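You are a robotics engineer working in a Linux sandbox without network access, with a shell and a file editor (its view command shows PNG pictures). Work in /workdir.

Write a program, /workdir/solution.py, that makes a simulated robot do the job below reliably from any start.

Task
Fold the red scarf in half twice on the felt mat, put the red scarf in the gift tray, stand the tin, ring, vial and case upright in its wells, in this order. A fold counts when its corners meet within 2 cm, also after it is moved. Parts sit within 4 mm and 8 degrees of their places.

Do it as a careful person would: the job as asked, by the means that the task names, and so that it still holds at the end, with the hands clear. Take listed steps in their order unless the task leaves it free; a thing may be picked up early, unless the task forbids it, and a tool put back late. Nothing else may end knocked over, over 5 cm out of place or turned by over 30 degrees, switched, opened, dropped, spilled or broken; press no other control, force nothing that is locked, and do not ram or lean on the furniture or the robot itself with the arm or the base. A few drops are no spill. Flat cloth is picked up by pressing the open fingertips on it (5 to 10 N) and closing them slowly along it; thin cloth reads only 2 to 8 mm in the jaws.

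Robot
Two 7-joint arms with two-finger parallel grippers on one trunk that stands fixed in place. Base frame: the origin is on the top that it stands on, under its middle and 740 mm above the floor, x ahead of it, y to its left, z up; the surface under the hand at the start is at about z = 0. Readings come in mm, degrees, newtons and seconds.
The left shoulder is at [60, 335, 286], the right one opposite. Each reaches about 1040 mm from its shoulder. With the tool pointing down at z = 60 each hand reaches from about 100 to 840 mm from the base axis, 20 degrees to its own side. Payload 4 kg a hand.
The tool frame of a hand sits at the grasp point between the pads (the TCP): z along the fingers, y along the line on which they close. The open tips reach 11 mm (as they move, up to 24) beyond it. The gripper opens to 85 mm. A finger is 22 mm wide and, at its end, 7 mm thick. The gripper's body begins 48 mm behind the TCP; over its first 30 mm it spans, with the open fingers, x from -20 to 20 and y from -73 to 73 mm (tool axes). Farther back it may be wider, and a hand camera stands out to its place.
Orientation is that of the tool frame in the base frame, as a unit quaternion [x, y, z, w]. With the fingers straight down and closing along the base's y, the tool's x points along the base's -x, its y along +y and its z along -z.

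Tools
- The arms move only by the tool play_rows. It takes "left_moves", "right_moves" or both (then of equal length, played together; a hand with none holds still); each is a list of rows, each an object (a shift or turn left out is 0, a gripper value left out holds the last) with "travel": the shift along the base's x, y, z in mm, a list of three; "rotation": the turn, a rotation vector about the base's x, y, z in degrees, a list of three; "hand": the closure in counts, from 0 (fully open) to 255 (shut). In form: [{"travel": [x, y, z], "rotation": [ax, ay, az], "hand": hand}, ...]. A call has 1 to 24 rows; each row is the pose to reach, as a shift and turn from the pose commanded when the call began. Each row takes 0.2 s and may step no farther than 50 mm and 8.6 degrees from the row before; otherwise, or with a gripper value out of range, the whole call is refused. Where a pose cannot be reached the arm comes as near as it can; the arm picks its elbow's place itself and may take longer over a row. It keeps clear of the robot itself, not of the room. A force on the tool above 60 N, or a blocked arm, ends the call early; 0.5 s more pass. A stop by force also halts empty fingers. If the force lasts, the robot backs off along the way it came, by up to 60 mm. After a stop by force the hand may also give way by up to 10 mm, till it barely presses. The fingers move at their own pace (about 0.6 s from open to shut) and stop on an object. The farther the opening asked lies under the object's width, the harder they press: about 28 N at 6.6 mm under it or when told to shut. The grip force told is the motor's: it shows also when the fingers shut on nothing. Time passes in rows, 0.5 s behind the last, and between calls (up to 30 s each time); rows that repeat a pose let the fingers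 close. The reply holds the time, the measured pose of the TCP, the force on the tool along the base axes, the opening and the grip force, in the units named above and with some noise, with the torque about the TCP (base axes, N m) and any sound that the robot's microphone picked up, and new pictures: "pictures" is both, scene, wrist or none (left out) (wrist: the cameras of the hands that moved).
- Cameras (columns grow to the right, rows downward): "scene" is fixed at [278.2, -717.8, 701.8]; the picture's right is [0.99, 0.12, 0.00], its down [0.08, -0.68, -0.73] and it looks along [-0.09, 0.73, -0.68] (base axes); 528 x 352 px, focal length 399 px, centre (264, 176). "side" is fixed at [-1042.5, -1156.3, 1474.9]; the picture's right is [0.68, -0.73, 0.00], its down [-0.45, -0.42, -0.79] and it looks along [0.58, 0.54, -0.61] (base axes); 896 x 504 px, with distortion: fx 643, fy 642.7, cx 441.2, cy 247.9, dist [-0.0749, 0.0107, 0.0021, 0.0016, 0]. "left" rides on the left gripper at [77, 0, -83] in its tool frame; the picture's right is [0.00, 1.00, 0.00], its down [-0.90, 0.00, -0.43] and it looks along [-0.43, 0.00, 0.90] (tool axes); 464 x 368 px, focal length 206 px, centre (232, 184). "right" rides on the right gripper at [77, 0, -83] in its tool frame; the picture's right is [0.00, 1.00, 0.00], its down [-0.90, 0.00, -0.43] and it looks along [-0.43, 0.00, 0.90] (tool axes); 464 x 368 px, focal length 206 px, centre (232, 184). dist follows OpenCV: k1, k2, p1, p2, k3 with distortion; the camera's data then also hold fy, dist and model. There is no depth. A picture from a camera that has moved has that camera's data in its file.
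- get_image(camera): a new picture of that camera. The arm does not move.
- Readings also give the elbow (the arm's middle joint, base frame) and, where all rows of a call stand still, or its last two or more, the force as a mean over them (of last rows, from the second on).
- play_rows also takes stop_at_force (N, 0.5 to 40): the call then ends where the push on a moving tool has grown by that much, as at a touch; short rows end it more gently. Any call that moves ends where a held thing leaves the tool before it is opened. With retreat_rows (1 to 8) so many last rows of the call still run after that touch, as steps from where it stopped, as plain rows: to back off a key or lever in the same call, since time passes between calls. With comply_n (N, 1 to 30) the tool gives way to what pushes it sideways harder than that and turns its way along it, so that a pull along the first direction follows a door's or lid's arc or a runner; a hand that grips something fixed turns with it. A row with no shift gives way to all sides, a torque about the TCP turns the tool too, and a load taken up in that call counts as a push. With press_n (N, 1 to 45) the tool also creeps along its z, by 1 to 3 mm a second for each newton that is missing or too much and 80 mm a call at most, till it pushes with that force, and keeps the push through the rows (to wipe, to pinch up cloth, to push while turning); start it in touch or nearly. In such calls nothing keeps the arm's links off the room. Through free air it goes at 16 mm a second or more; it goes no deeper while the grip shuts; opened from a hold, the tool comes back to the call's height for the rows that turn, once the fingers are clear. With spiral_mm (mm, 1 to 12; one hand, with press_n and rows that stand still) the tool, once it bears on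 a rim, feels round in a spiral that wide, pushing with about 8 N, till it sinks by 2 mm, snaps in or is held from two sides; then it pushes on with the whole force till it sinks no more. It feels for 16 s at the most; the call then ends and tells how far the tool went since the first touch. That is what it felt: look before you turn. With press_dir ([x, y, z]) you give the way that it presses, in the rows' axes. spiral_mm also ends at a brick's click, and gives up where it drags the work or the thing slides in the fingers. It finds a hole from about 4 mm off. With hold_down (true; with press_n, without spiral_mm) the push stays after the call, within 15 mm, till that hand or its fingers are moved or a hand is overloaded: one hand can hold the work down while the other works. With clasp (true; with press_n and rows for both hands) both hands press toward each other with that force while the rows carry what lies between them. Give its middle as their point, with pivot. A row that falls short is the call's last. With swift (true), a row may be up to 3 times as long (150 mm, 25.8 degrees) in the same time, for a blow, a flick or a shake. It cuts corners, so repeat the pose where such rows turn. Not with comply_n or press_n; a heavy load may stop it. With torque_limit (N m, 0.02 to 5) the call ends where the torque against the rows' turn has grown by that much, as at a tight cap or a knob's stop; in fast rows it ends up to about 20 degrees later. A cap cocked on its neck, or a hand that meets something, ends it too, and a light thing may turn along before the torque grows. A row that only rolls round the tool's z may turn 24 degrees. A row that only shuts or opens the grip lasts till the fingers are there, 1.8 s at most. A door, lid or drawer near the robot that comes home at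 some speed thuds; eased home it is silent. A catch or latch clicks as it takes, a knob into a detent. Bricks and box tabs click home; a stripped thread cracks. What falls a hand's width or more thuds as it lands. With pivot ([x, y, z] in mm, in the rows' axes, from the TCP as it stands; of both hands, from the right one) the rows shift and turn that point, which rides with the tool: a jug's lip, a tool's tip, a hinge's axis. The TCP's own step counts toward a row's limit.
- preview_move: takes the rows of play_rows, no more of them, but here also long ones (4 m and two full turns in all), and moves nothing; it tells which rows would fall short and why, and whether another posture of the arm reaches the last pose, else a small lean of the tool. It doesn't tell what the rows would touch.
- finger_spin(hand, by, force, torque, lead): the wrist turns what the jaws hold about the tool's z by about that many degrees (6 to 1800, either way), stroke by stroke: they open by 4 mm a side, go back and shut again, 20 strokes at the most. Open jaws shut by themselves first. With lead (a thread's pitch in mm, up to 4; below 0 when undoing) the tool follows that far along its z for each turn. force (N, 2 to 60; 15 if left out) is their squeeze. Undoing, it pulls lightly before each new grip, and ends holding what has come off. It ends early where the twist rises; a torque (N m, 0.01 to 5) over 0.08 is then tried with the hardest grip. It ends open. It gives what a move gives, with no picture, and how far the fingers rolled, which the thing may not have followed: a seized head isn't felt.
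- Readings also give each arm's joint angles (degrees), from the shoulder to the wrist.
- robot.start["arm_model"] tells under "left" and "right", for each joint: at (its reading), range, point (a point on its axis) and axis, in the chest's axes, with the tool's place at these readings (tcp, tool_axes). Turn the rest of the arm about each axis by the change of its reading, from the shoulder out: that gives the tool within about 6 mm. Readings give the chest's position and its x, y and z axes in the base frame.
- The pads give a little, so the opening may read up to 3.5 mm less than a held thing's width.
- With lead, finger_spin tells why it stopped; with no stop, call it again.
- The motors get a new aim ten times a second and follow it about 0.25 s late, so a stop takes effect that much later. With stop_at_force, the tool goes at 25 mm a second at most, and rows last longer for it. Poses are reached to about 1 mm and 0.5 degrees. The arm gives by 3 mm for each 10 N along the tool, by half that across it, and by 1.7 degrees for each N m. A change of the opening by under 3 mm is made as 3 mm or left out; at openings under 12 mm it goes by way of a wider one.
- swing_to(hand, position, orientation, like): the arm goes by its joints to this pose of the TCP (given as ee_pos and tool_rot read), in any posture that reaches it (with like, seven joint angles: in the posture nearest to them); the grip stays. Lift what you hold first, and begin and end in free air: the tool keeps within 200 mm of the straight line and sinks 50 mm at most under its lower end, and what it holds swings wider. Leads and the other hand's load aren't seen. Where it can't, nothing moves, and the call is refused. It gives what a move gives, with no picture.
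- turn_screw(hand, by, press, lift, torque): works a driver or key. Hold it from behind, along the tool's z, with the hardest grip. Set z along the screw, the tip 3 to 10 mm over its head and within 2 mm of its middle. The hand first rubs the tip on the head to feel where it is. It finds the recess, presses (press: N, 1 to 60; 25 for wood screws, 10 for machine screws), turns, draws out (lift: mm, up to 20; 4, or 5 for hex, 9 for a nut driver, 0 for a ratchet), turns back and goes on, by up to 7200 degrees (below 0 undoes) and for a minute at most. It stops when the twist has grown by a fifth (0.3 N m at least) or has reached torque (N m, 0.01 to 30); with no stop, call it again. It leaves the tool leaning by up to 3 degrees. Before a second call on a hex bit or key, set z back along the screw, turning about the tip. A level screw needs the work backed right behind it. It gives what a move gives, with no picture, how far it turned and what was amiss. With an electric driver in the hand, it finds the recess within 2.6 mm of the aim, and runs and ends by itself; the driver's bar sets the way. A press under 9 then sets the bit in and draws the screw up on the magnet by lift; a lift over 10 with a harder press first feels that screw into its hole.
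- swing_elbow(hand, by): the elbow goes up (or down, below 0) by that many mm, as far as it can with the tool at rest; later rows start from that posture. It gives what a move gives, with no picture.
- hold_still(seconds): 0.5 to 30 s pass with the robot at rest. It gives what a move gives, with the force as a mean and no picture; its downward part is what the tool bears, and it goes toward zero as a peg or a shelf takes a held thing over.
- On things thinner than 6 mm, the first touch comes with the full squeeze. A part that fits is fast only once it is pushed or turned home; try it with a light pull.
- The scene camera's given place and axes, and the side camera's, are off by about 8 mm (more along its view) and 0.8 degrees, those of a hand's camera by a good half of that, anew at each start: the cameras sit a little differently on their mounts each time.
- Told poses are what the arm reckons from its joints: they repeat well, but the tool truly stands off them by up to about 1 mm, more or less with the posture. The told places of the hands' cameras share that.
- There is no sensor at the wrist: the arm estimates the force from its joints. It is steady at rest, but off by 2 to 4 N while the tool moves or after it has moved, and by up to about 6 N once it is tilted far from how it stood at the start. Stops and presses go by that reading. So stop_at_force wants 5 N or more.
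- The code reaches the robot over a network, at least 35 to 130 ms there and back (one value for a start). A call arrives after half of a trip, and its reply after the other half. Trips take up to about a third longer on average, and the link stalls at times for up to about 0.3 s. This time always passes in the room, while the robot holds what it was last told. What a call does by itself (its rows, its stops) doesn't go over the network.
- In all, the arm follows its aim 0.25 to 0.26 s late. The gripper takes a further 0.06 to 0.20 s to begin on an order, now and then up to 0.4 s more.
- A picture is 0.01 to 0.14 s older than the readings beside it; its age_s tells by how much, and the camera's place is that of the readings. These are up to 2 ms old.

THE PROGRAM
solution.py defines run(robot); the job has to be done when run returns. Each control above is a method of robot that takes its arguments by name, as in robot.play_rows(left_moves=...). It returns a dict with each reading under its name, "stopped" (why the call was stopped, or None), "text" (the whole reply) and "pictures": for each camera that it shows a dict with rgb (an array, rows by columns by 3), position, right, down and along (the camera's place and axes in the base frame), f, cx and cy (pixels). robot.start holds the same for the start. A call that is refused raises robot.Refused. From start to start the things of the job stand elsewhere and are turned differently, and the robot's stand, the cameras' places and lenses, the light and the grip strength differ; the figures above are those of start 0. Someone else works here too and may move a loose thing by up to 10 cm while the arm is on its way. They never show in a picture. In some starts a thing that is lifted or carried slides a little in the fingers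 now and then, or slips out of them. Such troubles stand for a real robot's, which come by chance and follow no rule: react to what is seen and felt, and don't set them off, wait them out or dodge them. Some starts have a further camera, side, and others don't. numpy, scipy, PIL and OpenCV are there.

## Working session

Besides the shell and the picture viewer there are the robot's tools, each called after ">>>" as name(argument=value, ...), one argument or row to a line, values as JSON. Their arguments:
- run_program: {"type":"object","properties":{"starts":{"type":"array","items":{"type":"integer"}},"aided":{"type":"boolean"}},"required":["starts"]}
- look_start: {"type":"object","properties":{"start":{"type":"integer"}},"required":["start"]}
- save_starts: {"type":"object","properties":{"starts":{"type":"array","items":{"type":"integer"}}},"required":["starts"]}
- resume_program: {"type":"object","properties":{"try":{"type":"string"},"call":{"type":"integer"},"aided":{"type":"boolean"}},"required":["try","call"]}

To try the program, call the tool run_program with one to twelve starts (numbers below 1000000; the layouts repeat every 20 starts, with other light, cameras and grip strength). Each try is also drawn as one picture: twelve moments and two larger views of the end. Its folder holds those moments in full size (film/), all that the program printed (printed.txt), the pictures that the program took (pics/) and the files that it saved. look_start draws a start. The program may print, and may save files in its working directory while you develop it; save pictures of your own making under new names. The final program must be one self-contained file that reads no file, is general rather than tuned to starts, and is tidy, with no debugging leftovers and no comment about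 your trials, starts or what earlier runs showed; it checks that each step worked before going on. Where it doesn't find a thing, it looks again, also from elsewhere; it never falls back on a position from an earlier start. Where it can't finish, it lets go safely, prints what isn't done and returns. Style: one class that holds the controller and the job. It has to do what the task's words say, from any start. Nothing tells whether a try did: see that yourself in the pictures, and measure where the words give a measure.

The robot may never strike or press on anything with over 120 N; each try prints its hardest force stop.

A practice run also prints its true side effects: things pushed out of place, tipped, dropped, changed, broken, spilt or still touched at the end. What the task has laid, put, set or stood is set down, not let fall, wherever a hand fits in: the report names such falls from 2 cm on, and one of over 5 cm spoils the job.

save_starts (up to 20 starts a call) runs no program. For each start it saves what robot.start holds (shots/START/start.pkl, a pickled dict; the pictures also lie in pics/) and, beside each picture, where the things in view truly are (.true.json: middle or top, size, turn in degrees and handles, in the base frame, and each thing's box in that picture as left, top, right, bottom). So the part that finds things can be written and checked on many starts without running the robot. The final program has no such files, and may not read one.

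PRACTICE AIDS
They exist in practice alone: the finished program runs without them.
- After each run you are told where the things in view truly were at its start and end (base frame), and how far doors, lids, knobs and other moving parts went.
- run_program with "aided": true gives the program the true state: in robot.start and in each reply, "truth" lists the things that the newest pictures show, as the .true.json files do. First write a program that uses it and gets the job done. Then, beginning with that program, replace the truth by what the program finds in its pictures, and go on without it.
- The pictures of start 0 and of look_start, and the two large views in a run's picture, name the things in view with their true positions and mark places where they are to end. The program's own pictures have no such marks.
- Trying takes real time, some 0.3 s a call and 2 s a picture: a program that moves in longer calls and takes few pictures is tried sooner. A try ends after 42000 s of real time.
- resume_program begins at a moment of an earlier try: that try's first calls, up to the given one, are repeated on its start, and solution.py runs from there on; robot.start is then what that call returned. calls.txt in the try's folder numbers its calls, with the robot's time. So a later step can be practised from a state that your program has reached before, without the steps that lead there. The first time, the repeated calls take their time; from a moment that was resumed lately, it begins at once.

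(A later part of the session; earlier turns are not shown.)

```bash
cd /workdir && cat dev/p0_head.py dev/p1_motion.py
```

```text
"""Fold the red scarf twice, lay it in the gift tray and stand four parts in the tray's wells.

Lengths are in mm, angles in degrees, forces in newtons, all in the base frame unless said otherwise.
A hand's yaw is 0 with its camera toward -x and its jaws closing along y; its tilt leans it toward its camera.
The pose of a thing is (x, y, z of its foot, roll, pitch, yaw).
"""
import cv2
import numpy as np
from scipy.ndimage import map_coordinates, maximum_filter
from scipy.optimize import least_squares
from scipy.spatial.transform import Rotation as Rot

SIDES = {"left": 1, "right": -1}
UP = np.array([0.0, 0.0, 1.0])
DOWN = Rot.from_quat([0, 1, 0, 0])
WRIST = 309.0                   # from the TCP back to the wrist's centre
NEAR, FAR = 258.0, 712.0        # distances of the wrist from the shoulder at which the arm works well

SCARF, MAT = 360.0, 3.5         # side of the scarf, height at which it lies
PINCH, HALF = 161.0, 159.0      # from the scarf's middle to each hand when it pinches, and when it carries
FLIP_SLOPE = 26.0               # of the arc on which the second fold is turned over
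SPAN, BIAS = 32.0, 5.0          # opening of the jaws for that pinch, and their turn against the edge
NUDGE, GATHER = 18.0, 64.0      # how far the four corners are pushed together, and the opening that takes them
ROLL = 8.0                      # lifts the inner finger clear of the cloth while the outer one pushes
DROOP = 180.0                   # length of the folded scarf as it hangs from its corners
INSERT_TOP, WELL_FLOOR = 16.0, 8.0
BAY = 147.0                     # from the row of wells to the middle of the tray's free bay
PARTS = {                       # width, height, place of the well along the row; in the order of the task
    "tin": (50.0, 25.0, 74.0),
    "ring": (32.0, 26.0, 16.5),
    "vial": (23.0, 42.0, -27.5),
    "case": (44.0, 29.0, -77.0),
}
OPEN_BY = 16.0                  # the jaws come down this much wider than the part
HOVERS = (110.0, 55.0)          # heights over the grasp from which a part is looked at
CARRY = 50.0                    # height of a carried part's foot

# Pictures are read in three tones: log brightness, log red over green and log blue over green.
LIGHT, RED, BLUE = np.eye(3)
CUES = {    # the tone in which a part stands out, that patch's size and height, and its ranges of red and blue
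    "tin": (RED + BLUE, 20.0, 25.0, (0.04, 0.65), (-0.14, 0.22)),
    "ring": (-LIGHT, 9.0, 26.0, (0.11, 1.2), (-1.3, -0.08)),
    "vial": (-RED - 0.5 * BLUE, 8.0, 24.0, (-1.0, 0.15), (-1.5, -0.2)),
    "case": (BLUE - RED, 24.0, 22.0, (-0.8, -0.04), (0.15, 1.2)),
}
SURE = {"tin": 0.45, "ring": 0.86, "vial": 0.48, "case": 0.5}       # share of its edges that must show


class Job:
    """Controller and job. A step that cannot be done raises RuntimeError, which work() reports."""

    def __init__(self, robot):
        self.robot = robot
        self.now = robot.start
        self.model = {s: {k: np.array(v, float) for k, v in robot.start["arm_model"][s].items()} for s in SIDES}
        self.chest = np.array(robot.start["chest position"], float)
        self.chest_axes = np.array(robot.start["chest axes"], float).T
        self.shoulder = {s: self.chest + self.chest_axes @ (self.model[s]["point"][0] * (1, 1, 0)) for s in SIDES}
        self.mount = {s: np.zeros(6) for s in SIDES}
        self.scarf = {}
        self.insert = None
        self.loose = {}
        self.done = []

    # ------------------------------------------------------------------ readings and kinematics

    def call(self, name, **args):
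        self.now = getattr(self.robot, name)(**args)
        return self.now

    def pos(self, side):
        return np.array(self.now[side + "_ee_pos"], float)

    def ori(self, side):
        return Rot.from_quat(self.now[side + "_tool_rot"])

    def width(self, side):
        return float(self.now[side + "_width"])

    @staticmethod
    def tool(yaw, tilt=0.0):
        return Rot.from_euler("z", yaw, degrees=True) * DOWN * Rot.from_euler("y", -tilt, degrees=True)

    @staticmethod
    def counts(width):
        return int(round(np.clip(255 * (1 - width / 85.0), 0, 255)))

    @staticmethod
    def tip(width):
        """How far the fingertips reach beyond the TCP at this opening."""
        return 24.0 - 13.0 * (width / 85.0) ** 2

    def wrist(self, side, pos, rot):
        """The wrist's centre, seen from the shoulder."""
        return pos - WRIST * rot.apply(UP) - self.shoulder[side]

    def strain(self, side, pos, rot):
        """How far the wrist would be outside the room in which the arm works well."""
        reach = self.wrist(side, pos, rot)
        distance = np.linalg.norm(reach)
        return max(0.0, NEAR - distance, distance - FAR, 190.0 - np.linalg.norm(reach[:2]))

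    def leaning(self, side, pos, yaw, toward=None):
        """The pose at pos that leans no more than its reach asks, along the arm or along the bearing given."""
        pos = np.array(pos, float)
        toward = self.bearing(pos - self.shoulder[side]) if toward is None else toward
        hinge = np.r_[self.heading(toward + 90), 0]
        turns = [Rot.from_rotvec(hinge * np.radians(lean)) * self.tool(yaw) for lean in sorted(range(-36, 37), key=abs)]
        return pos, min(turns, key=lambda rot: self.strain(side, pos, rot))

    def within(self, side, point, least, most):
        """The point, shifted along the arm until it lies between these distances from the shoulder."""
        out = point - self.shoulder[side][:2]
        return point + out * (np.clip(np.linalg.norm(out), least, most) / np.linalg.norm(out) - 1)

    def chain(self, side, joints):
        """TCP, tool axes, and a point and the axis of each joint."""
        model = self.model[side]
        turn, shift = self.chest_axes, self.chest
        points, axes = np.empty((7, 3)), np.empty((7, 3))
        steps = Rot.from_rotvec(model["axis"] * np.radians(joints - model["at"])[:, None]).as_matrix()
        for i in range(7):
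            points[i] = turn @ model["point"][i] + shift
            axes[i] = turn @ model["axis"][i]
            turn = turn @ steps[i]
            shift = points[i] - turn @ model["point"][i]
        return turn @ model["tcp"] + shift, turn @ model["tool_axes"].T, points, axes

    def posture(self, side, pos, rot):
        """Joint angles that reach a pose with the elbow up, or None."""
        model, goal = self.model[side], rot.as_matrix()
        low, high = model["range"].T + np.array([[1.5], [-1.5]])
        joints = np.array([self.bearing(self.wrist(side, pos, rot)) * np.sign(model["axis"][0][2]), 25, 0, 100, 0, 55, 0])
        _, facing, _, axes = self.chain(side, joints)
        twist = Rot.from_matrix(goal @ facing.T).as_quat()
        joints[6] = (np.degrees(2 * np.arctan2(twist[:3] @ axes[6], twist[3])) + 180) % 360 - 180
        for step in range(60):
            joints = np.clip(joints, low, high)
            tcp, facing, points, axes = self.chain(side, joints)
            error = np.r_[(pos - tcp) / 300.0, Rot.from_matrix(goal @ facing.T).as_rotvec()]
            if step > 5 and np.abs(error).max() < 2e-3:
                return joints
            jacobian = np.vstack([np.cross(axes, tcp - points).T / 300.0, axes.T])
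            inverse = jacobian.T @ np.linalg.inv(jacobian @ jacobian.T + 2e-3 * np.eye(6))
            upright = -0.3 * np.radians(joints) * (np.arange(7) == 2) * (step < 25)
            change = inverse @ error + upright - inverse @ (jacobian @ upright)
            joints = joints + np.degrees(change * min(1.0, 0.4 / max(np.abs(change).max(), 1e-9)))
        return None

    def stance(self, side, pos, rot):
        """A pose as the wrist's radius and bearing about the shoulder, height, unwrapped yaw and the hand's lean."""
        reach = self.wrist(side, pos, rot)
        _, _, z, w = (DOWN.inv() * rot).as_quat()
        bearing = self.bearing(reach)
        yaw = bearing + (-np.degrees(2 * np.arctan2(z, w)) - bearing) % 360
        lean = np.degrees((self.tool(yaw).inv() * rot).as_rotvec())
        return np.r_[np.linalg.norm(reach[:2]), bearing, pos[2], yaw, lean[:2]]

    def from_stance(self, side, stance):
        radius, bearing, z, yaw = stance[:4]
        rot = self.tool(yaw) * Rot.from_rotvec(np.radians(np.r_[stance[4:], 0]))
        return np.r_[self.shoulder[side][:2] + radius * self.heading(bearing) + WRIST * rot.apply(UP)[:2], z], rot

    # ------------------------------------------------------------------ moving

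    def rows(self, rows, **options):
        return self.call("play_rows", **{side + "_moves": r for side, r in rows.items()}, **options)

    def grip(self, sides, *widths):
        self.rows({side: [{"hand": self.counts(w)} for w in widths] for side in sides})

    def spaced(self, paths, step):
        """Rows of poses through the waypoints of each hand; a waypoint is a position or (position, rotation)."""
        last = {side: (self.pos(side), self.ori(side)) for side in paths}
        rows = []
        for waypoints in zip(*paths.values()):
            goal = {s: w if isinstance(w, tuple) else (w, last[s][1]) for s, w in zip(paths, waypoints)}
            legs = {s: (goal[s][0] - last[s][0], (goal[s][1] * last[s][1].inv()).as_rotvec()) for s in paths}
            count = max(1, *(int(np.ceil(max(np.linalg.norm(shift) / step, np.degrees(np.linalg.norm(turn)) / 8.0)))
                             for shift, turn in legs.values()))
            rows += [{s: (last[s][0] + f * shift, Rot.from_rotvec(f * turn) * last[s][1])
                      for s, (shift, turn) in legs.items()} for f in np.arange(1, count + 1) / count]
            last = goal
        return rows

    def near(self, side, pos, rot, distance=6.0):
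        return (np.linalg.norm(self.pos(side) - pos) < distance
                and np.degrees((rot * self.ori(side).inv()).magnitude()) < distance / 2)

    def follow(self, rows, grip=None, **options):
        """Plays rows of poses; tells whether the hands got through them."""
        hand = {} if grip is None else {"hand": self.counts(grip)}
        while rows:
            batch, rows = rows[:24], rows[24:]
            moves = {}
            for side in batch[0]:
                here, back = self.pos(side), self.ori(side).inv()
                moves[side] = [{"travel": (row[side][0] - here).tolist(),
                                "rotation": np.degrees((row[side][1] * back).as_rotvec()).tolist(), **hand}
                               for row in batch]
            if self.rows(moves, **options)["stopped"] or not all(self.near(s, *p, 8.0) for s, p in batch[-1].items()):
                return False
            rows = rows and self.spaced({side: [row[side] for row in rows] for side in rows[0]}, 49.0)
        return True

    def move(self, paths, step=45.0, **options):
        return self.follow(self.spaced(paths, step), **options)

    def swing(self, side, pos, rot):
        """Goes by the joints, to an elbow-up posture where there is one."""
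        like = self.posture(side, pos, rot)
        try:
            self.call("swing_to", hand=side, position=pos.tolist(), orientation=rot.as_quat().tolist(),
                      **({} if like is None else {"like": like.tolist()}))
        except self.robot.Refused:
            return False
        return self.near(side, pos, rot)

    def round_shoulder(self, side, pos, rot, **options):
        """Goes round the shoulder, the way that keeps the wrist within its reach and its range of turn."""
        start, end = self.stance(side, self.pos(side), self.ori(side)), self.stance(side, pos, rot)
        span = end - start
        length = np.linalg.norm([span[0], np.radians(span[1]) * max(start[0], end[0]), span[2]])
        count = int(max(length / 40, np.linalg.norm(span[3:]) / 7.5)) + 1
        return self.move({side: [self.from_stance(side, start + span * (k + 1) / count) for k in range(count)]},
                         step=48.0, **options)

    def travel(self, side, pos, rot, **options):
        """Takes an empty hand through free air."""
        if self.round_shoulder(side, pos, rot, **options):
            return True
        self.rise(side, 200.0)
        return (self.swing(side, np.r_[pos[:2], max(pos[2], 160.0)], rot)
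                and self.move({side: [(pos, rot)]}, **options))

    def rise(self, side, z, **options):
        if self.pos(side)[2] < z - 3:
            self.move({side: [np.r_[self.pos(side)[:2], z]]}, **options)

    def view_from(self, side, point, z, yaw):
        """A view from a pose in free air, or None where the hand does not get there."""
        if self.travel(side, *self.leaning(side, np.r_[point, z], yaw), grip=85.0):
            return self.look(side)
        return None

    def park(self, side):
        """Takes a hand up and over to its own side of the scarf."""
        sign = SIDES[side]
        aside = sign * max(335.0, sign * self.scarf[side][1] + 200.0)
        if not self.travel(side, *self.leaning(side, [350.0, aside, 360.0], 180.0), grip=85.0):
            raise RuntimeError(f"the {side} hand cannot get out of the way")
```

```bash
cd /workdir && cat dev/p2_vision.py
```

```text
    # ------------------------------------------------------------------ pictures

    @staticmethod
    def develop(picture):
        """A view: the picture's tones and the camera as the arm tells it."""
        rgb = np.asarray(picture["rgb"], np.float32)
        logs = np.log(cv2.GaussianBlur(rgb, (0, 0), 0.6) + 6)
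        return {"tones": np.dstack([logs.mean(2), logs[..., 0] - logs[..., 1], logs[..., 2] - logs[..., 1]]),
                "redness": rgb[..., 0] - rgb[..., 1],
                "told": (np.array(picture["position"], float),
                         np.array([picture[k] for k in ("right", "down", "along")], float).T),
                "f": picture["f"], "centre": np.array([picture["cx"], picture["cy"]]) - 0.5}

    @staticmethod
    def mounted(view, mount):
        """The view with its camera corrected by a shift and a turn on its mount."""
        eye, axes = view["told"]
        return dict(view, eye=eye + axes @ mount[:3], axes=axes @ Rot.from_rotvec(np.radians(mount[3:])).as_matrix())

    def look(self, side):
        reply = self.rows({side: [{}]}, pictures="wrist")
        return self.mounted(self.develop(reply["pictures"][side]), self.mount[side])

    @staticmethod
    def project(view, points):
        local = (points - view["eye"]) @ view["axes"]
        return view["f"] * local[..., :2] / np.maximum(local[..., 2:], 1e-3) + view["centre"]

    @staticmethod
    def ground(view, pixels, z):
        """Where the rays through these pixels meet the level z; rays that do not go down end far away."""
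        rays = np.c_[(pixels - view["centre"]) / view["f"], np.ones(len(pixels))] @ view["axes"].T
        return view["eye"][:2] + rays[:, :2] * (z - view["eye"][2]) / np.minimum(rays[:, 2:], -1e-3)

    @staticmethod
    def sample(image, pixels):
        """Values between the pixels; NaN outside the picture."""
        if image.ndim == 3:
            return np.stack([Job.sample(image[..., k], pixels) for k in range(3)], -1)
        return map_coordinates(image, [pixels[..., 1], pixels[..., 0]], order=1, cval=np.nan)

    @staticmethod
    def heading(angle):
        return np.array([np.cos(np.radians(angle)), np.sin(np.radians(angle))])

    @staticmethod
    def bearing(vector):
        return float(np.degrees(np.arctan2(vector[1], vector[0])))

    @staticmethod
    def turned(vectors, angle):
        c, s = Job.heading(angle)
        return np.asarray(vectors, float) @ np.array([[c, s], [-s, c]])

    # ------------------------------------------------------------------ seeing the scarf

    @staticmethod
    def cloth(view):
        """Mask of the largest red patch, with the dots of its pattern filled."""
        tones = view["tones"]
        red = ((tones[..., 1] > 0.65) & (tones[..., 2] > -0.25)).astype(np.uint8)
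        red = cv2.morphologyEx(red, cv2.MORPH_CLOSE, np.ones((9, 9), np.uint8))
        patches = cv2.findContours(red, cv2.RETR_EXTERNAL, cv2.CHAIN_APPROX_NONE)[0]
        mask = np.zeros_like(red)
        if patches:
            cv2.drawContours(mask, [max(patches, key=cv2.contourArea)], 0, 1, -1)
        return mask

    def hem(self, view):
        """Pixels, to a fraction, at which the scarf borders on the mat."""
        contours = cv2.findContours(self.cloth(view), cv2.RETR_EXTERNAL, cv2.CHAIN_APPROX_NONE)[0]
        if not contours or len(contours[0]) < 40:
            return np.empty((0, 2))
        border = contours[0][:, 0].astype(float)
        along = np.roll(border, -4, 0) - np.roll(border, 4, 0)
        outward = np.c_[-along[:, 1], along[:, 0]] / np.maximum(np.linalg.norm(along, axis=1), 1e-6)[:, None]
        probes = border[:, None] + np.arange(-3, 3.01, 0.5)[:, None] * outward[:, None]
        redness, tones = self.sample(view["redness"], probes), self.sample(view["tones"], probes)
        inner, outer = redness[:, :3].max(1), redness[:, -1]
        on_mat = ((tones[:, -1, 0] > tones[:, 0, 0] - 0.35) & (tones[:, -1, 1] < 0.25) & (tones[:, -1, 2] > -0.35)
                  & (inner - outer > 20))
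        share = np.clip((redness - outer[:, None]) / np.maximum(inner - outer, 1)[:, None], 0, 1)
        return (border + (0.5 * share[:, 3:].sum(1) - 1.75)[:, None] * outward)[on_mat]

    def flat_scarf(self, views):
        """Rough middle and angle of the flat scarf, or None unless all of it shows."""
        points = np.vstack([self.ground(v, self.hem(v), MAT) for v in views]).astype(np.float32)
        if len(points) < 100:
            return None
        middle, size, angle = cv2.minAreaRect(points)
        if np.abs(np.array(size) - SCARF).max() > 30:
            return None
        return np.r_[middle, (angle + 45) % 90 - 45]

    def calibrate(self, views, square):
        """Finds the camera's mount and the scarf's square that agree best with its hem in all views."""
        hems = [self.hem(v)[::2] for v in views]

        def misfit(x):
            points = np.vstack([self.ground(self.mounted(v, x[:6]), h, MAT) for v, h in zip(views, hems)])
            return np.r_[np.abs(self.turned(points - x[6:8], -x[8])).max(1) - x[9] / 2, x[:3] / 5, x[3:6] / 0.5]

        rough = least_squares(misfit, np.r_[np.zeros(6), square, SCARF], loss="soft_l1", f_scale=5)
        fine = least_squares(misfit, rough.x, loss="cauchy", f_scale=0.6)
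        errors = np.split(np.abs(fine.fun[:-6]), np.cumsum([len(h) for h in hems])[:-1])
        return fine.x[:6], fine.x[6:9], max(np.percentile(e, 70) for e in errors if len(e))

    # ------------------------------------------------------------------ seeing rigid things
    # A thing is drawn as edge points: place, direction, and the mix of tones that rises by 1 to the right of it.

    @staticmethod
    def arc(radius, z, rise, middle=(0.0, 0.0), toward=0.0, span=360.0, count=32):
        angles = np.radians(toward + ((np.arange(count) + 0.5) / count - 0.5) * span)
        c, s = np.cos(angles), np.sin(angles)
        return np.c_[middle[0] + radius * c, middle[1] + radius * s, np.full(count, z), -s, c, np.zeros(count),
                     np.tile(rise, (count, 1))]

    @staticmethod
    def stroke(start, end, rise, count=8):
        start, span = np.array(start, float), np.subtract(end, start)
        return np.c_[start + np.linspace(0.14, 0.86, count)[:, None] * span,
                     np.tile(np.r_[span / np.linalg.norm(span), rise], (count, 1))]

    def square(self, side, z, rises, middle=(0.0, 0.0)):
        corners = [np.r_[self.heading(90 * k - 45) * side / 2 ** 0.5 + middle, z] for k in range(5)]
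        return np.vstack([self.stroke(a, b, rise, 10) for a, b, rise in zip(corners, corners[1:], rises)])

    def drawing(self, name, eye):
        """The edges of a thing, in its own frame, that a camera at eye sees."""
        if name == "tin":
            return np.vstack([self.arc(24.1, 25.0, -BLUE / 0.13), self.arc(20.5, 25.0, -RED / 0.08)])
        if name == "ring":
            return self.arc(10.55, 26.3, LIGHT / 0.3)
        if name == "vial":
            near = self.bearing(eye)
            flank = 11.1 * self.heading(near + 90)
            return np.vstack([self.arc(8.6, 31.3, (-RED - 0.2 * LIGHT) / 0.2, toward=near, span=130, count=16),
                              self.arc(9.85, 41.4, -LIGHT / 0.15, toward=near, span=170, count=12),
                              self.stroke(np.r_[flank, 0], np.r_[flank, 30], (RED + 0.2 * LIGHT) / 0.15),
                              self.stroke(np.r_[-flank, 30], np.r_[-flank, 0], (RED + 0.2 * LIGHT) / 0.15)])
        if name == "case":
            walls = [eye[:2] @ self.heading(90 * k) > 22 + 0.05 * eye[2] for k in range(4)]
            return self.square(44.0, 29.0, [-LIGHT / 0.3 if shows else (RED - BLUE) / 0.35 for shows in walls])
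        edges = [self.stroke((106, 41.4, INSERT_TOP), (-106, 41.4, INSERT_TOP), (LIGHT - RED) / 0.3, 24)]
        for part, (width, _, place) in PARTS.items():
            if part in self.done:
                continue
            if part == "case":
                edges.append(self.square(width + 2, INSERT_TOP, [LIGHT / 0.12] * 4, (place, 0)))
            else:
                edges.append(self.arc(width / 2 + 1, INSERT_TOP, LIGHT / 0.12, (place, 0)))
        return np.vstack(edges)

    @staticmethod
    def attitude(pose):
        return Rot.from_euler("zyx", pose[:2:-1], degrees=True)

    def seen_edges(self, view, name, pose):
        return self.drawing(name, self.attitude(pose).inv().apply(view["eye"] - pose[:3]))

    def imaged(self, view, edges, pose):
        """Pixels of the edge points of a thing at this pose, and the normals there."""
        turn = self.attitude(pose).as_matrix().T
        points = edges[:, :3] @ turn + pose[:3]
        pixels = self.project(view, points)
        along = self.project(view, points + 0.5 * edges[:, 3:6] @ turn) - pixels
        return pixels, np.c_[-along[:, 1], along[:, 0]] / np.maximum(np.linalg.norm(along, axis=1), 1e-9)[:, None]

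    def contrast(self, view, edges, pixels, normals):
        step = self.sample(view["tones"], pixels + normals) - self.sample(view["tones"], pixels - normals)
        return np.nan_to_num((step * edges[:, 6:]).sum(-1))

    def snap(self, view, name, pose, reach):
        """Slides a thing's drawing over the picture by up to reach pixels; gives the best pose and its support."""
        edges = self.seen_edges(view, name, pose)
        pixels, normals = self.imaged(view, edges, pose)
        grid = np.arange(-reach, reach + 0.1, max(1.0, reach / 8))
        shifts = np.stack(np.meshgrid(grid, grid), -1).reshape(-1, 2)
        support = np.clip(self.contrast(view, edges, pixels + shifts[:, None], normals), -1, 1).mean(1)
        level = pose[2] + edges[:, 2].mean()
        anchor = self.project(view, np.r_[pose[:2], level])
        place = self.ground(view, anchor + shifts[[support.argmax()]], level)[0]
        return np.r_[place, pose[2:]], support.max()

    def fit(self, views, name, pose, free=None, reaches=(4, 2)):
        """Draws a thing onto the nearest edges in the views; gives its pose and the share of it that shows."""
        pose = np.array(pose, float)
        free = list(free or ((0, 1, 5) if name in ("case", "insert") else (0, 1)))
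        for reach in reaches:
            matches = []
            for view in views:
                edges = self.seen_edges(view, name, pose)
                pixels, normals = self.imaged(view, edges, pose)
                steps = np.arange(-reach - 0.5, reach + 0.51, 0.5)
                rise = self.contrast(view, edges, pixels + steps[:, None, None] * normals, normals)
                best = (rise * np.exp(-0.5 * (steps[:, None] / reach) ** 2))[1:-1].argmax(0) + 1
                before, peak, after = (rise[best + k, np.arange(len(best))] for k in (-1, 0, 1))
                nudge = np.clip(0.25 * (after - before) / np.maximum(2 * peak - before - after, 1e-6), -0.5, 0.5)
                matches.append((view, edges, pixels + (steps[best] + nudge)[:, None] * normals, normals,
                                np.sqrt(np.clip(peak, 0, 1))))

            def misfit(change, start=pose, matches=matches):
                trial = start.copy()
                trial[free] += change
                return np.concatenate([((self.imaged(v, e, trial)[0] - found) * n).sum(1) * weight
                                       for v, e, found, n, weight in matches] + [change / 100])

            pose[free] += least_squares(misfit, np.zeros(len(free)), loss="cauchy", f_scale=reach / 5).x
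        rises = [self.contrast(v, e, *self.imaged(v, e, pose)) for v, e, *_ in matches]
        return pose, float(np.clip(np.concatenate(rises), -1, 1).mean())

    def find_insert(self, view):
        """Pose of the purple insert, its y toward the tray's bay, or None."""
        tones = view["tones"]
        purple = ((tones[..., 1] > 0.17) & (tones[..., 1] < 0.55) & (tones[..., 2] > 0.11)).astype(np.uint8)
        purple = cv2.morphologyEx(purple, cv2.MORPH_OPEN, np.ones((3, 3), np.uint8))
        for patch in cv2.findContours(purple, cv2.RETR_EXTERNAL, cv2.CHAIN_APPROX_NONE)[0]:
            points = self.ground(view, patch[:, 0].astype(float), INSERT_TOP).astype(np.float32)
            middle, size, angle = cv2.minAreaRect(points)
            if 180 < max(size) < 230 and 50 < min(size) < 100:
                angle += 90 * (size[1] > size[0])
                starts = [self.snap(view, "insert", np.r_[middle, 0, 0, 0, (a + 180) % 360 - 180], 8)[0]
                          for a in (angle, angle + 180)]
                pose, support = max((self.fit([view], "insert", p) for p in starts), key=lambda found: found[1])
                if support > 0.35:
                    return pose
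        return None

    def in_tray_frame(self, point):
        return self.turned(point[:2] - self.insert[:2], -self.insert[5])

    def find_part(self, view, name, near=None, within=130.0):
        """Pose of a part that stands on the table beside the tray (and within reach of near), or None."""
        tone, size, level, reds, blues = CUES[name]
        scale = view["f"] / (view["eye"][2] - level)
        cue = (view["tones"] @ tone).astype(np.float32)
        blobs = cv2.GaussianBlur(cue, (0, 0), 0.5 * size * scale) - cv2.GaussianBlur(cue, (0, 0), 1.2 * size * scale)
        _, red, blue = cv2.split(cv2.GaussianBlur(view["tones"], (0, 0), 1.0))
        tinted = (reds[0] < red) & (red < reds[1]) & (blues[0] < blue) & (blue < blues[1])
        rows, columns = np.nonzero((blobs == maximum_filter(blobs, 7)) & (blobs > 0.02) & tinted)
        order = np.argsort(-blobs[rows, columns])
        starts = []
        for place in self.ground(view, np.c_[columns, rows][order].astype(float), level):
            x, y = self.in_tray_frame(place)
            if (abs(x) < 109 and -44 < y < 256) or abs(x) > 450 or not -245 < y < 260:
                continue
            if near is None or np.linalg.norm(place - near[:2]) < within:
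                starts += [self.snap(view, name, np.r_[place, 0, 0, 0, yaw], round(12 * scale))
                           for yaw in (range(0, 90, 10) if name == "case" else (0,))]
            if len(starts) >= 30:
                break
        fits = [self.fit([view], name, pose) for pose, _ in sorted(starts, key=lambda start: -start[1])[:3]]
        pose, support = max(fits, key=lambda found: found[1], default=(None, 0))
        return pose if support > SURE[name] else None
```

```bash
cd /workdir && cat dev/p3_cloth.py
```

```text
    # ------------------------------------------------------------------ finding the work

    def survey(self):
        """Finds the scarf and the tray, and learns from the scarf's hem how each camera sits on its hand."""
        for side, sign in SIDES.items():
            self.rise(side, 330.0, grip=85.0)
        for side, sign in SIDES.items():
            if not self.swing(side, *self.leaning(side, [380.0, sign * 270.0, 400.0], 180.0)):
                raise RuntimeError(f"the {side} hand cannot get over the table")
        views = {side: [self.look(side)] for side in SIDES}
        square = self.flat_scarf(views["left"] + views["right"])
        for side, point in (("left", (420, 100)), ("left", (420, 480)), ("right", (420, -100)), ("right", (420, -480))):
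            if square is None:
                views[side] += filter(None, [self.view_from(side, point, 400.0, 180.0)])
                square = self.flat_scarf(views[side][-1:])
        if square is None:
            raise RuntimeError("the flat scarf is not in sight")
        self.scarf = {side: square for side in SIDES}
        self.park("right")
        for side in SIDES:
            self.study_scarf(side, views[side])
            self.park(side)
        self.find_tray(self.mounted(views["right"][0], self.mount["right"]))

    def study_scarf(self, side, views):
        sign = SIDES[side]
        for _ in range(3):
            middle, angle = self.scarf[side][:2], self.scarf[side][2]
            for offset, z, yaw, reach in (((0, 0), 340, 180, 590), ((0, 150), 200, 180 + 90 * sign, 620),
                                          ((110, 160), 140, 180, 660), ((-90, 120), 220, 180 - 90 * sign, 620)):
                point = self.within(side, middle + self.turned([offset[0], sign * offset[1]], angle), 220, reach)
                views = views + list(filter(None, [self.view_from(side, point, z, yaw + angle)]))
            mount, square, error = self.calibrate(views, self.scarf[side])
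            if error < 1.5 and len(views) > 2:
                self.mount[side], self.scarf[side] = mount, square
                return
            views, self.scarf[side] = [], square
        raise RuntimeError("the views of the scarf do not agree")

    def find_tray(self, view=None):
        """Finds the insert from above, then measures its wells from two sides."""
        rough = view and self.find_insert(view)
        for point in ((380, -200), (330, -450), (250, -650), (520, -400)):
            if rough is None:
                view = self.view_from("right", point, 380.0, 180.0)
                rough = view and self.find_insert(view)
        if rough is None:
            raise RuntimeError("the gift tray is not in sight")
        self.insert = rough

    # ------------------------------------------------------------------ handling cloth

    def press(self, rows, force):
        self.rows(rows, press_n=force, press_dir=[0, 0, -1])

    def squeeze(self, sides, start, end, force, rows=1):
        """Changes the opening while the fingertips stay pressed on the mat."""
        self.press({side: [{"hand": self.counts(w), "travel": [0, 0, self.tip(w) - self.tip(start)]}
                           for w in np.linspace(start, end, rows + 1)[1:]] for side in sides}, force)

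    def ridge(self, side, outward):
        """How deep the hem is notched between the fingers, as it is where the cloth has risen between them."""
        view = self.look(side)
        along, out = np.meshgrid(np.arange(-36.0, 37.0), np.arange(-5.0, 40.0, 0.5), indexing="ij")
        points = self.pos(side)[:2] + self.turned(np.dstack([out, along]), outward)
        tones = self.sample(view["tones"], self.project(view, np.dstack([points, np.full(out.shape, MAT)])))
        hem, along = np.where((tones[..., 1] > 0.55) & (tones[..., 2] > -0.3), out, -5.0).max(1), along[:, 0]
        beside = np.abs(along) > 20
        return (np.polyval(np.polyfit(along[beside], hem[beside], 1), along) - hem)[np.abs(along) < 8].max()

    def pinch(self, spots, angle):
        """Presses the open fingertips on at each hand's spot by an edge and closes them on a ridge of cloth."""
        empty = list(spots)
        for attempt in range(4):
            landing = MAT + 1.3 + self.tip(SPAN)
            turn = {side: self.tool(angle + 180 + 90 * SIDES[side] + BIAS + 3 * attempt) for side in empty}
            if not self.move({side: [(np.r_[spots[side], landing + above], turn[side]) for above in (20, 0)]
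                              for side in empty}, grip=SPAN):
                raise RuntimeError("the fingers cannot get down to the scarf")
            self.press({side: [{}] * 4 for side in empty}, 42.0)
            self.squeeze(empty, SPAN, 15.0, 42.0)
            self.press({side: [{}] * 3 for side in empty}, 8.0)
            risen = [side for side in empty if self.ridge(side, angle + 90 * SIDES[side]) > 2.3 or attempt > 1]
            flat = [side for side in empty if side not in risen]
            if risen:
                self.grip(risen, 0)
            if flat:
                self.squeeze(flat, 15.0, SPAN, 6.0, rows=4)
            empty = flat + [side for side in risen if self.width(side) < 1.0]
            if not empty:
                return
            self.move({side: [self.pos(side) + 20 * UP] for side in empty})
        raise RuntimeError("the fingers get no hold of the scarf")

    def carry_cloth(self, paths, step):
        """Moves hands that hold cloth. A stop for a lost load counts only if the jaws are empty too."""
        rows = self.spaced(paths, step)
        for _ in range(4):
            arrived = self.follow(rows)
            if min(self.width(side) for side in paths) < 0.25:
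                raise RuntimeError("the scarf slipped out of the fingers")
            if arrived:
                return
            side = next(iter(paths))
            passed = int(np.argmin([np.linalg.norm(row[side][0] - self.pos(side)) for row in rows]))
            rows = self.spaced({side: [row[side] for row in rows[passed:]] for side in paths}, 49.0)
        raise RuntimeError("the hands cannot carry the scarf on")

    def cloth_outline(self, view, z):
        """The scarf's outline on the level z."""
        contours = cv2.findContours(self.cloth(view), cv2.RETR_EXTERNAL, cv2.CHAIN_APPROX_NONE)[0]
        if not contours or len(contours[0]) < 40:
            raise RuntimeError("the scarf is not where it was laid")
        return self.ground(view, contours[0][:, 0].astype(float), z)

    @staticmethod
    def corner(outline, signs):
        """Where the outermost edges meet at the corner that points along these signs of x and y."""
        points = outline * signs
        tip = points[points.sum(1).argmax()]
        return points[np.linalg.norm(points - tip, axis=1) < 25].max(0) * signs

    def fold_once(self):
        """Lifts the scarf by the middles of two opposite edges and lays it down halved. Both hands keep hold."""
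        middle, angle = self.scarf["left"][:2], self.scarf["left"][2]
        spots = {side: self.scarf[side][:2] + self.turned([0, sign * PINCH], self.scarf[side][2])
                 for side, sign in SIDES.items()}
        for side, sign in SIDES.items():
            if not self.travel(side, np.r_[spots[side], 130.0], self.tool(angle + 180 + 90 * sign)):
                raise RuntimeError("the scarf's edge is out of reach")
        self.pinch(spots, angle)

        def both(waypoints):
            return {side: [self.leaning(side, np.r_[point + self.turned([0, sign * HALF], angle), z],
                                        angle + 180 + 90 * sign, angle + 90) for point, z in waypoints]
                    for side, sign in SIDES.items()}

        hang = middle + self.turned([590.0 - middle[0], np.clip(100.0 - middle[1], -25, 110)], angle)
        self.carry_cloth(both([(middle, 100), (middle, 235), ((middle + hang) / 2, 235), (hang, 235)]), 35.0)
        self.rows({side: [{}] * 5 for side in SIDES})
        back = -self.heading(angle)
        self.carry_cloth(both([(hang + back * run, z) for run, z in ((30, 222), (55, 190), (255, 50), (280, 36))]), 25.0)
        return hang + back * 280, angle

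    def fold_again(self, crease, angle):
        """The left hand turns its end of the crease over onto the other one. Gives the open corner."""
        def at(x, y, z):
            return np.r_[crease + self.turned([x, y], angle), z]

        def outline(x, y, z):
            view = self.view_from("right", self.within("right", at(x, y, 0)[:2], 250, 660), z, 180.0 + angle)
            if view is None:
                raise RuntimeError("the right hand cannot get over the scarf to look at it")
            return self.turned(self.cloth_outline(view, MAT + 1) - crease, -angle)

        self.grip(["right"], 26.0)
        self.move({"right": [at(-5, -HALF, 110)]})
        half = outline(150, -100, 240.0)
        far, near = self.corner(half, (1, 1)), self.corner(half, (1, -1))
        shift = self.flip_shift(far, near)
        self.travel("right", *self.leaning("right", at(110, -HALF - 300, 240), 180.0))
        path = []
        for phase in np.arange(1, 13) / 12:
            bulge, drift = 0.9 * HALF * np.sin(np.pi * phase), 50.0 * phase
            ahead, up = bulge * self.heading(FLIP_SLOPE) + (drift, 0.7 * drift)
            path.append((at(ahead + phase * shift[0], HALF * np.cos(np.pi * phase) + phase * shift[1], 36 + up),
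                         self.tool(270.0 + angle - 180 * phase)))
        self.carry_cloth({"left": path + [at(shift[0], shift[1] - HALF, 40)]}, 25.0)
        self.grip(["left"], 26.0)
        self.move({"left": [self.pos("left") + 70 * UP, at(80, -60, 190)]})
        self.park("left")
        quarter = outline(near[0] - 50, near[1] + 20, 130.0)
        return at(*self.corner(quarter, (1, -1)), 0)[:2]

    def flip_shift(self, far, near):
        return np.array([0.0, 2.0])

    def blade(self, point, bearing, width, roll):
        """The right hand's pose when its outer finger stands on the mat at point and faces along the bearing."""
        ahead = np.r_[self.heading(bearing), 0]
        lean = Rot.from_rotvec(np.cross(ahead, UP) * np.radians(roll))
        rot = lean * self.tool(bearing + 90)
        edge = np.r_[point, MAT + 7 * np.sin(np.radians(roll))]
        return edge + lean.apply(ahead) * width / 2 - rot.apply(UP) * self.tip(width), rot

    def plough(self, stations):
        """Slides the outer finger over the mat through stations (x, y, bearing, opening, roll), pushing the cloth."""
        stations = np.array(stations, float)
        start, rot = self.blade(stations[0, :2], *stations[0, 2:])
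        self.rise("right", 60.0)
        if not (self.travel("right", start + 35 * UP, rot, grip=stations[0, 3])
                and self.move({"right": [(start + 1.5 * UP, rot)]})):
            raise RuntimeError("the fingers cannot get down beside the scarf's corner")
        self.press({"right": [{}] * 5}, 12.0)
        rows = []
        for a, b in zip(stations, stations[1:]):
            for station in np.linspace(a, b, int(np.ceil((np.abs(b - a) / (6, 6, 7, 8, 3)).max())) + 1)[1:]:
                pos, turn = self.blade(station[:2], *station[2:])
                rows.append({"hand": self.counts(station[3]), "travel": (pos - start).tolist(),
                             "rotation": np.degrees((turn * rot.inv()).as_rotvec()).tolist()})
        self.press({"right": rows}, 12.0)

    def gather(self, point, bearing, span):
        """Stations that close the jaws along the bearing, the inner finger standing still, from this opening."""
        return [(*(point + self.heading(bearing) * (span - width)), bearing, width, roll)
                for width, roll in ((span, ROLL), (32.0, ROLL), (12.0, 0.0))]

    def take_corners(self, corner, angle):
        """Pushes the four corners together from two sides, then gathers them into the right hand."""
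        def at(x, y):
            return corner + self.turned([x, y], angle)

        inward = self.heading(135.0 + angle)
        self.plough([(*at(-9, y), 90 + angle, GATHER, ROLL) for y in (-4, NUDGE)])
        self.move({"right": [self.pos("right") + np.r_[at(0, -4) - corner, 2], self.pos("right") + 30 * UP]})
        stations = ([(*at(x, NUDGE), 180 + angle, GATHER, ROLL) for x in (6, -NUDGE)]
                    + self.gather(at(-NUDGE, NUDGE), 135 + angle, GATHER))
        for _ in range(3):
            self.plough(stations)
            self.grip(["right"], 0)
            spot = self.pos("right")
            lift = [spot + np.r_[inward * run, up] for run, up in ((3, 15), (20, 40), (55, 55))]
            self.move({"right": lift}, step=15.0)
            if self.left_behind(spot, inward) > 15 and self.width("right") > 0.25:
                return
            self.move({"right": lift[::-1] + [spot + 3 * UP]}, step=15.0)
            self.grip(["right"], 15, 25)
            stations = self.gather(spot[:2] - 8 * inward, 135 + angle, 44.0)
        raise RuntimeError("the fingers do not get all layers of the scarf")

    def left_behind(self, spot, inward):
        return np.linalg.norm(self.cloth_outline(self.look("right"), MAT) - spot[:2], axis=1).min()

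    def stow_scarf(self, corner, angle):
        """Lets the folded scarf hang from its four corners and lays it in the bay along a diagonal."""
        self.take_corners(corner, angle)
        here, inward = self.pos("right")[:2], self.heading(135.0 + angle)
        self.carry_cloth({"right": [self.leaning("right", np.r_[here + inward * run, z], 225.0 + angle)
                                    for run, z in ((45, 170), (60, DROOP + 90))]}, 30.0)
        bay = self.insert[:2] + self.turned([0, BAY + 3], self.insert[5])
        trail = max((self.insert[5] + a for a in (135.0, 45.0)), key=lambda a: min(
            np.linalg.norm(bay + run * self.heading(a) - self.shoulder["right"][:2]) for run in (115, -55)))

        def over(run, z):
            return self.leaning("right", np.r_[bay + run * self.heading(trail), z], trail + 90)

        start = self.stance("right", self.pos("right"), self.ori("right"))
        end = self.stance("right", *over(115, DROOP + 90))
        self.carry_cloth({"right": [self.from_stance("right", start + f * (end - start))
                                    for f in np.arange(1, 5) / 4]}, 30.0)
        self.rows({"right": [{}] * 5})
        self.carry_cloth({"right": [over(*p) for p in ((115, DROOP + 35), (95, DROOP + 5), (-20, 62), (-55, 32))]}, 20.0)
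        self.grip(["right"], 15, 25)
        self.move({"right": [self.pos("right") + 30 * UP, over(-45, 110)]})
        view = self.view_from("right", self.within("right", bay, 260, 640), 220.0, 180.0)
        x, y = self.turned(self.cloth_outline(view, 10.0) - self.insert[:2], -self.insert[5]).T
        self.report_bay(x, y)
        if np.abs(x).max() > 118 or np.abs(y - BAY).max() > 118:
            raise RuntimeError("the scarf does not lie inside the tray's bay")

    def report_bay(self, x, y):
        pass
```

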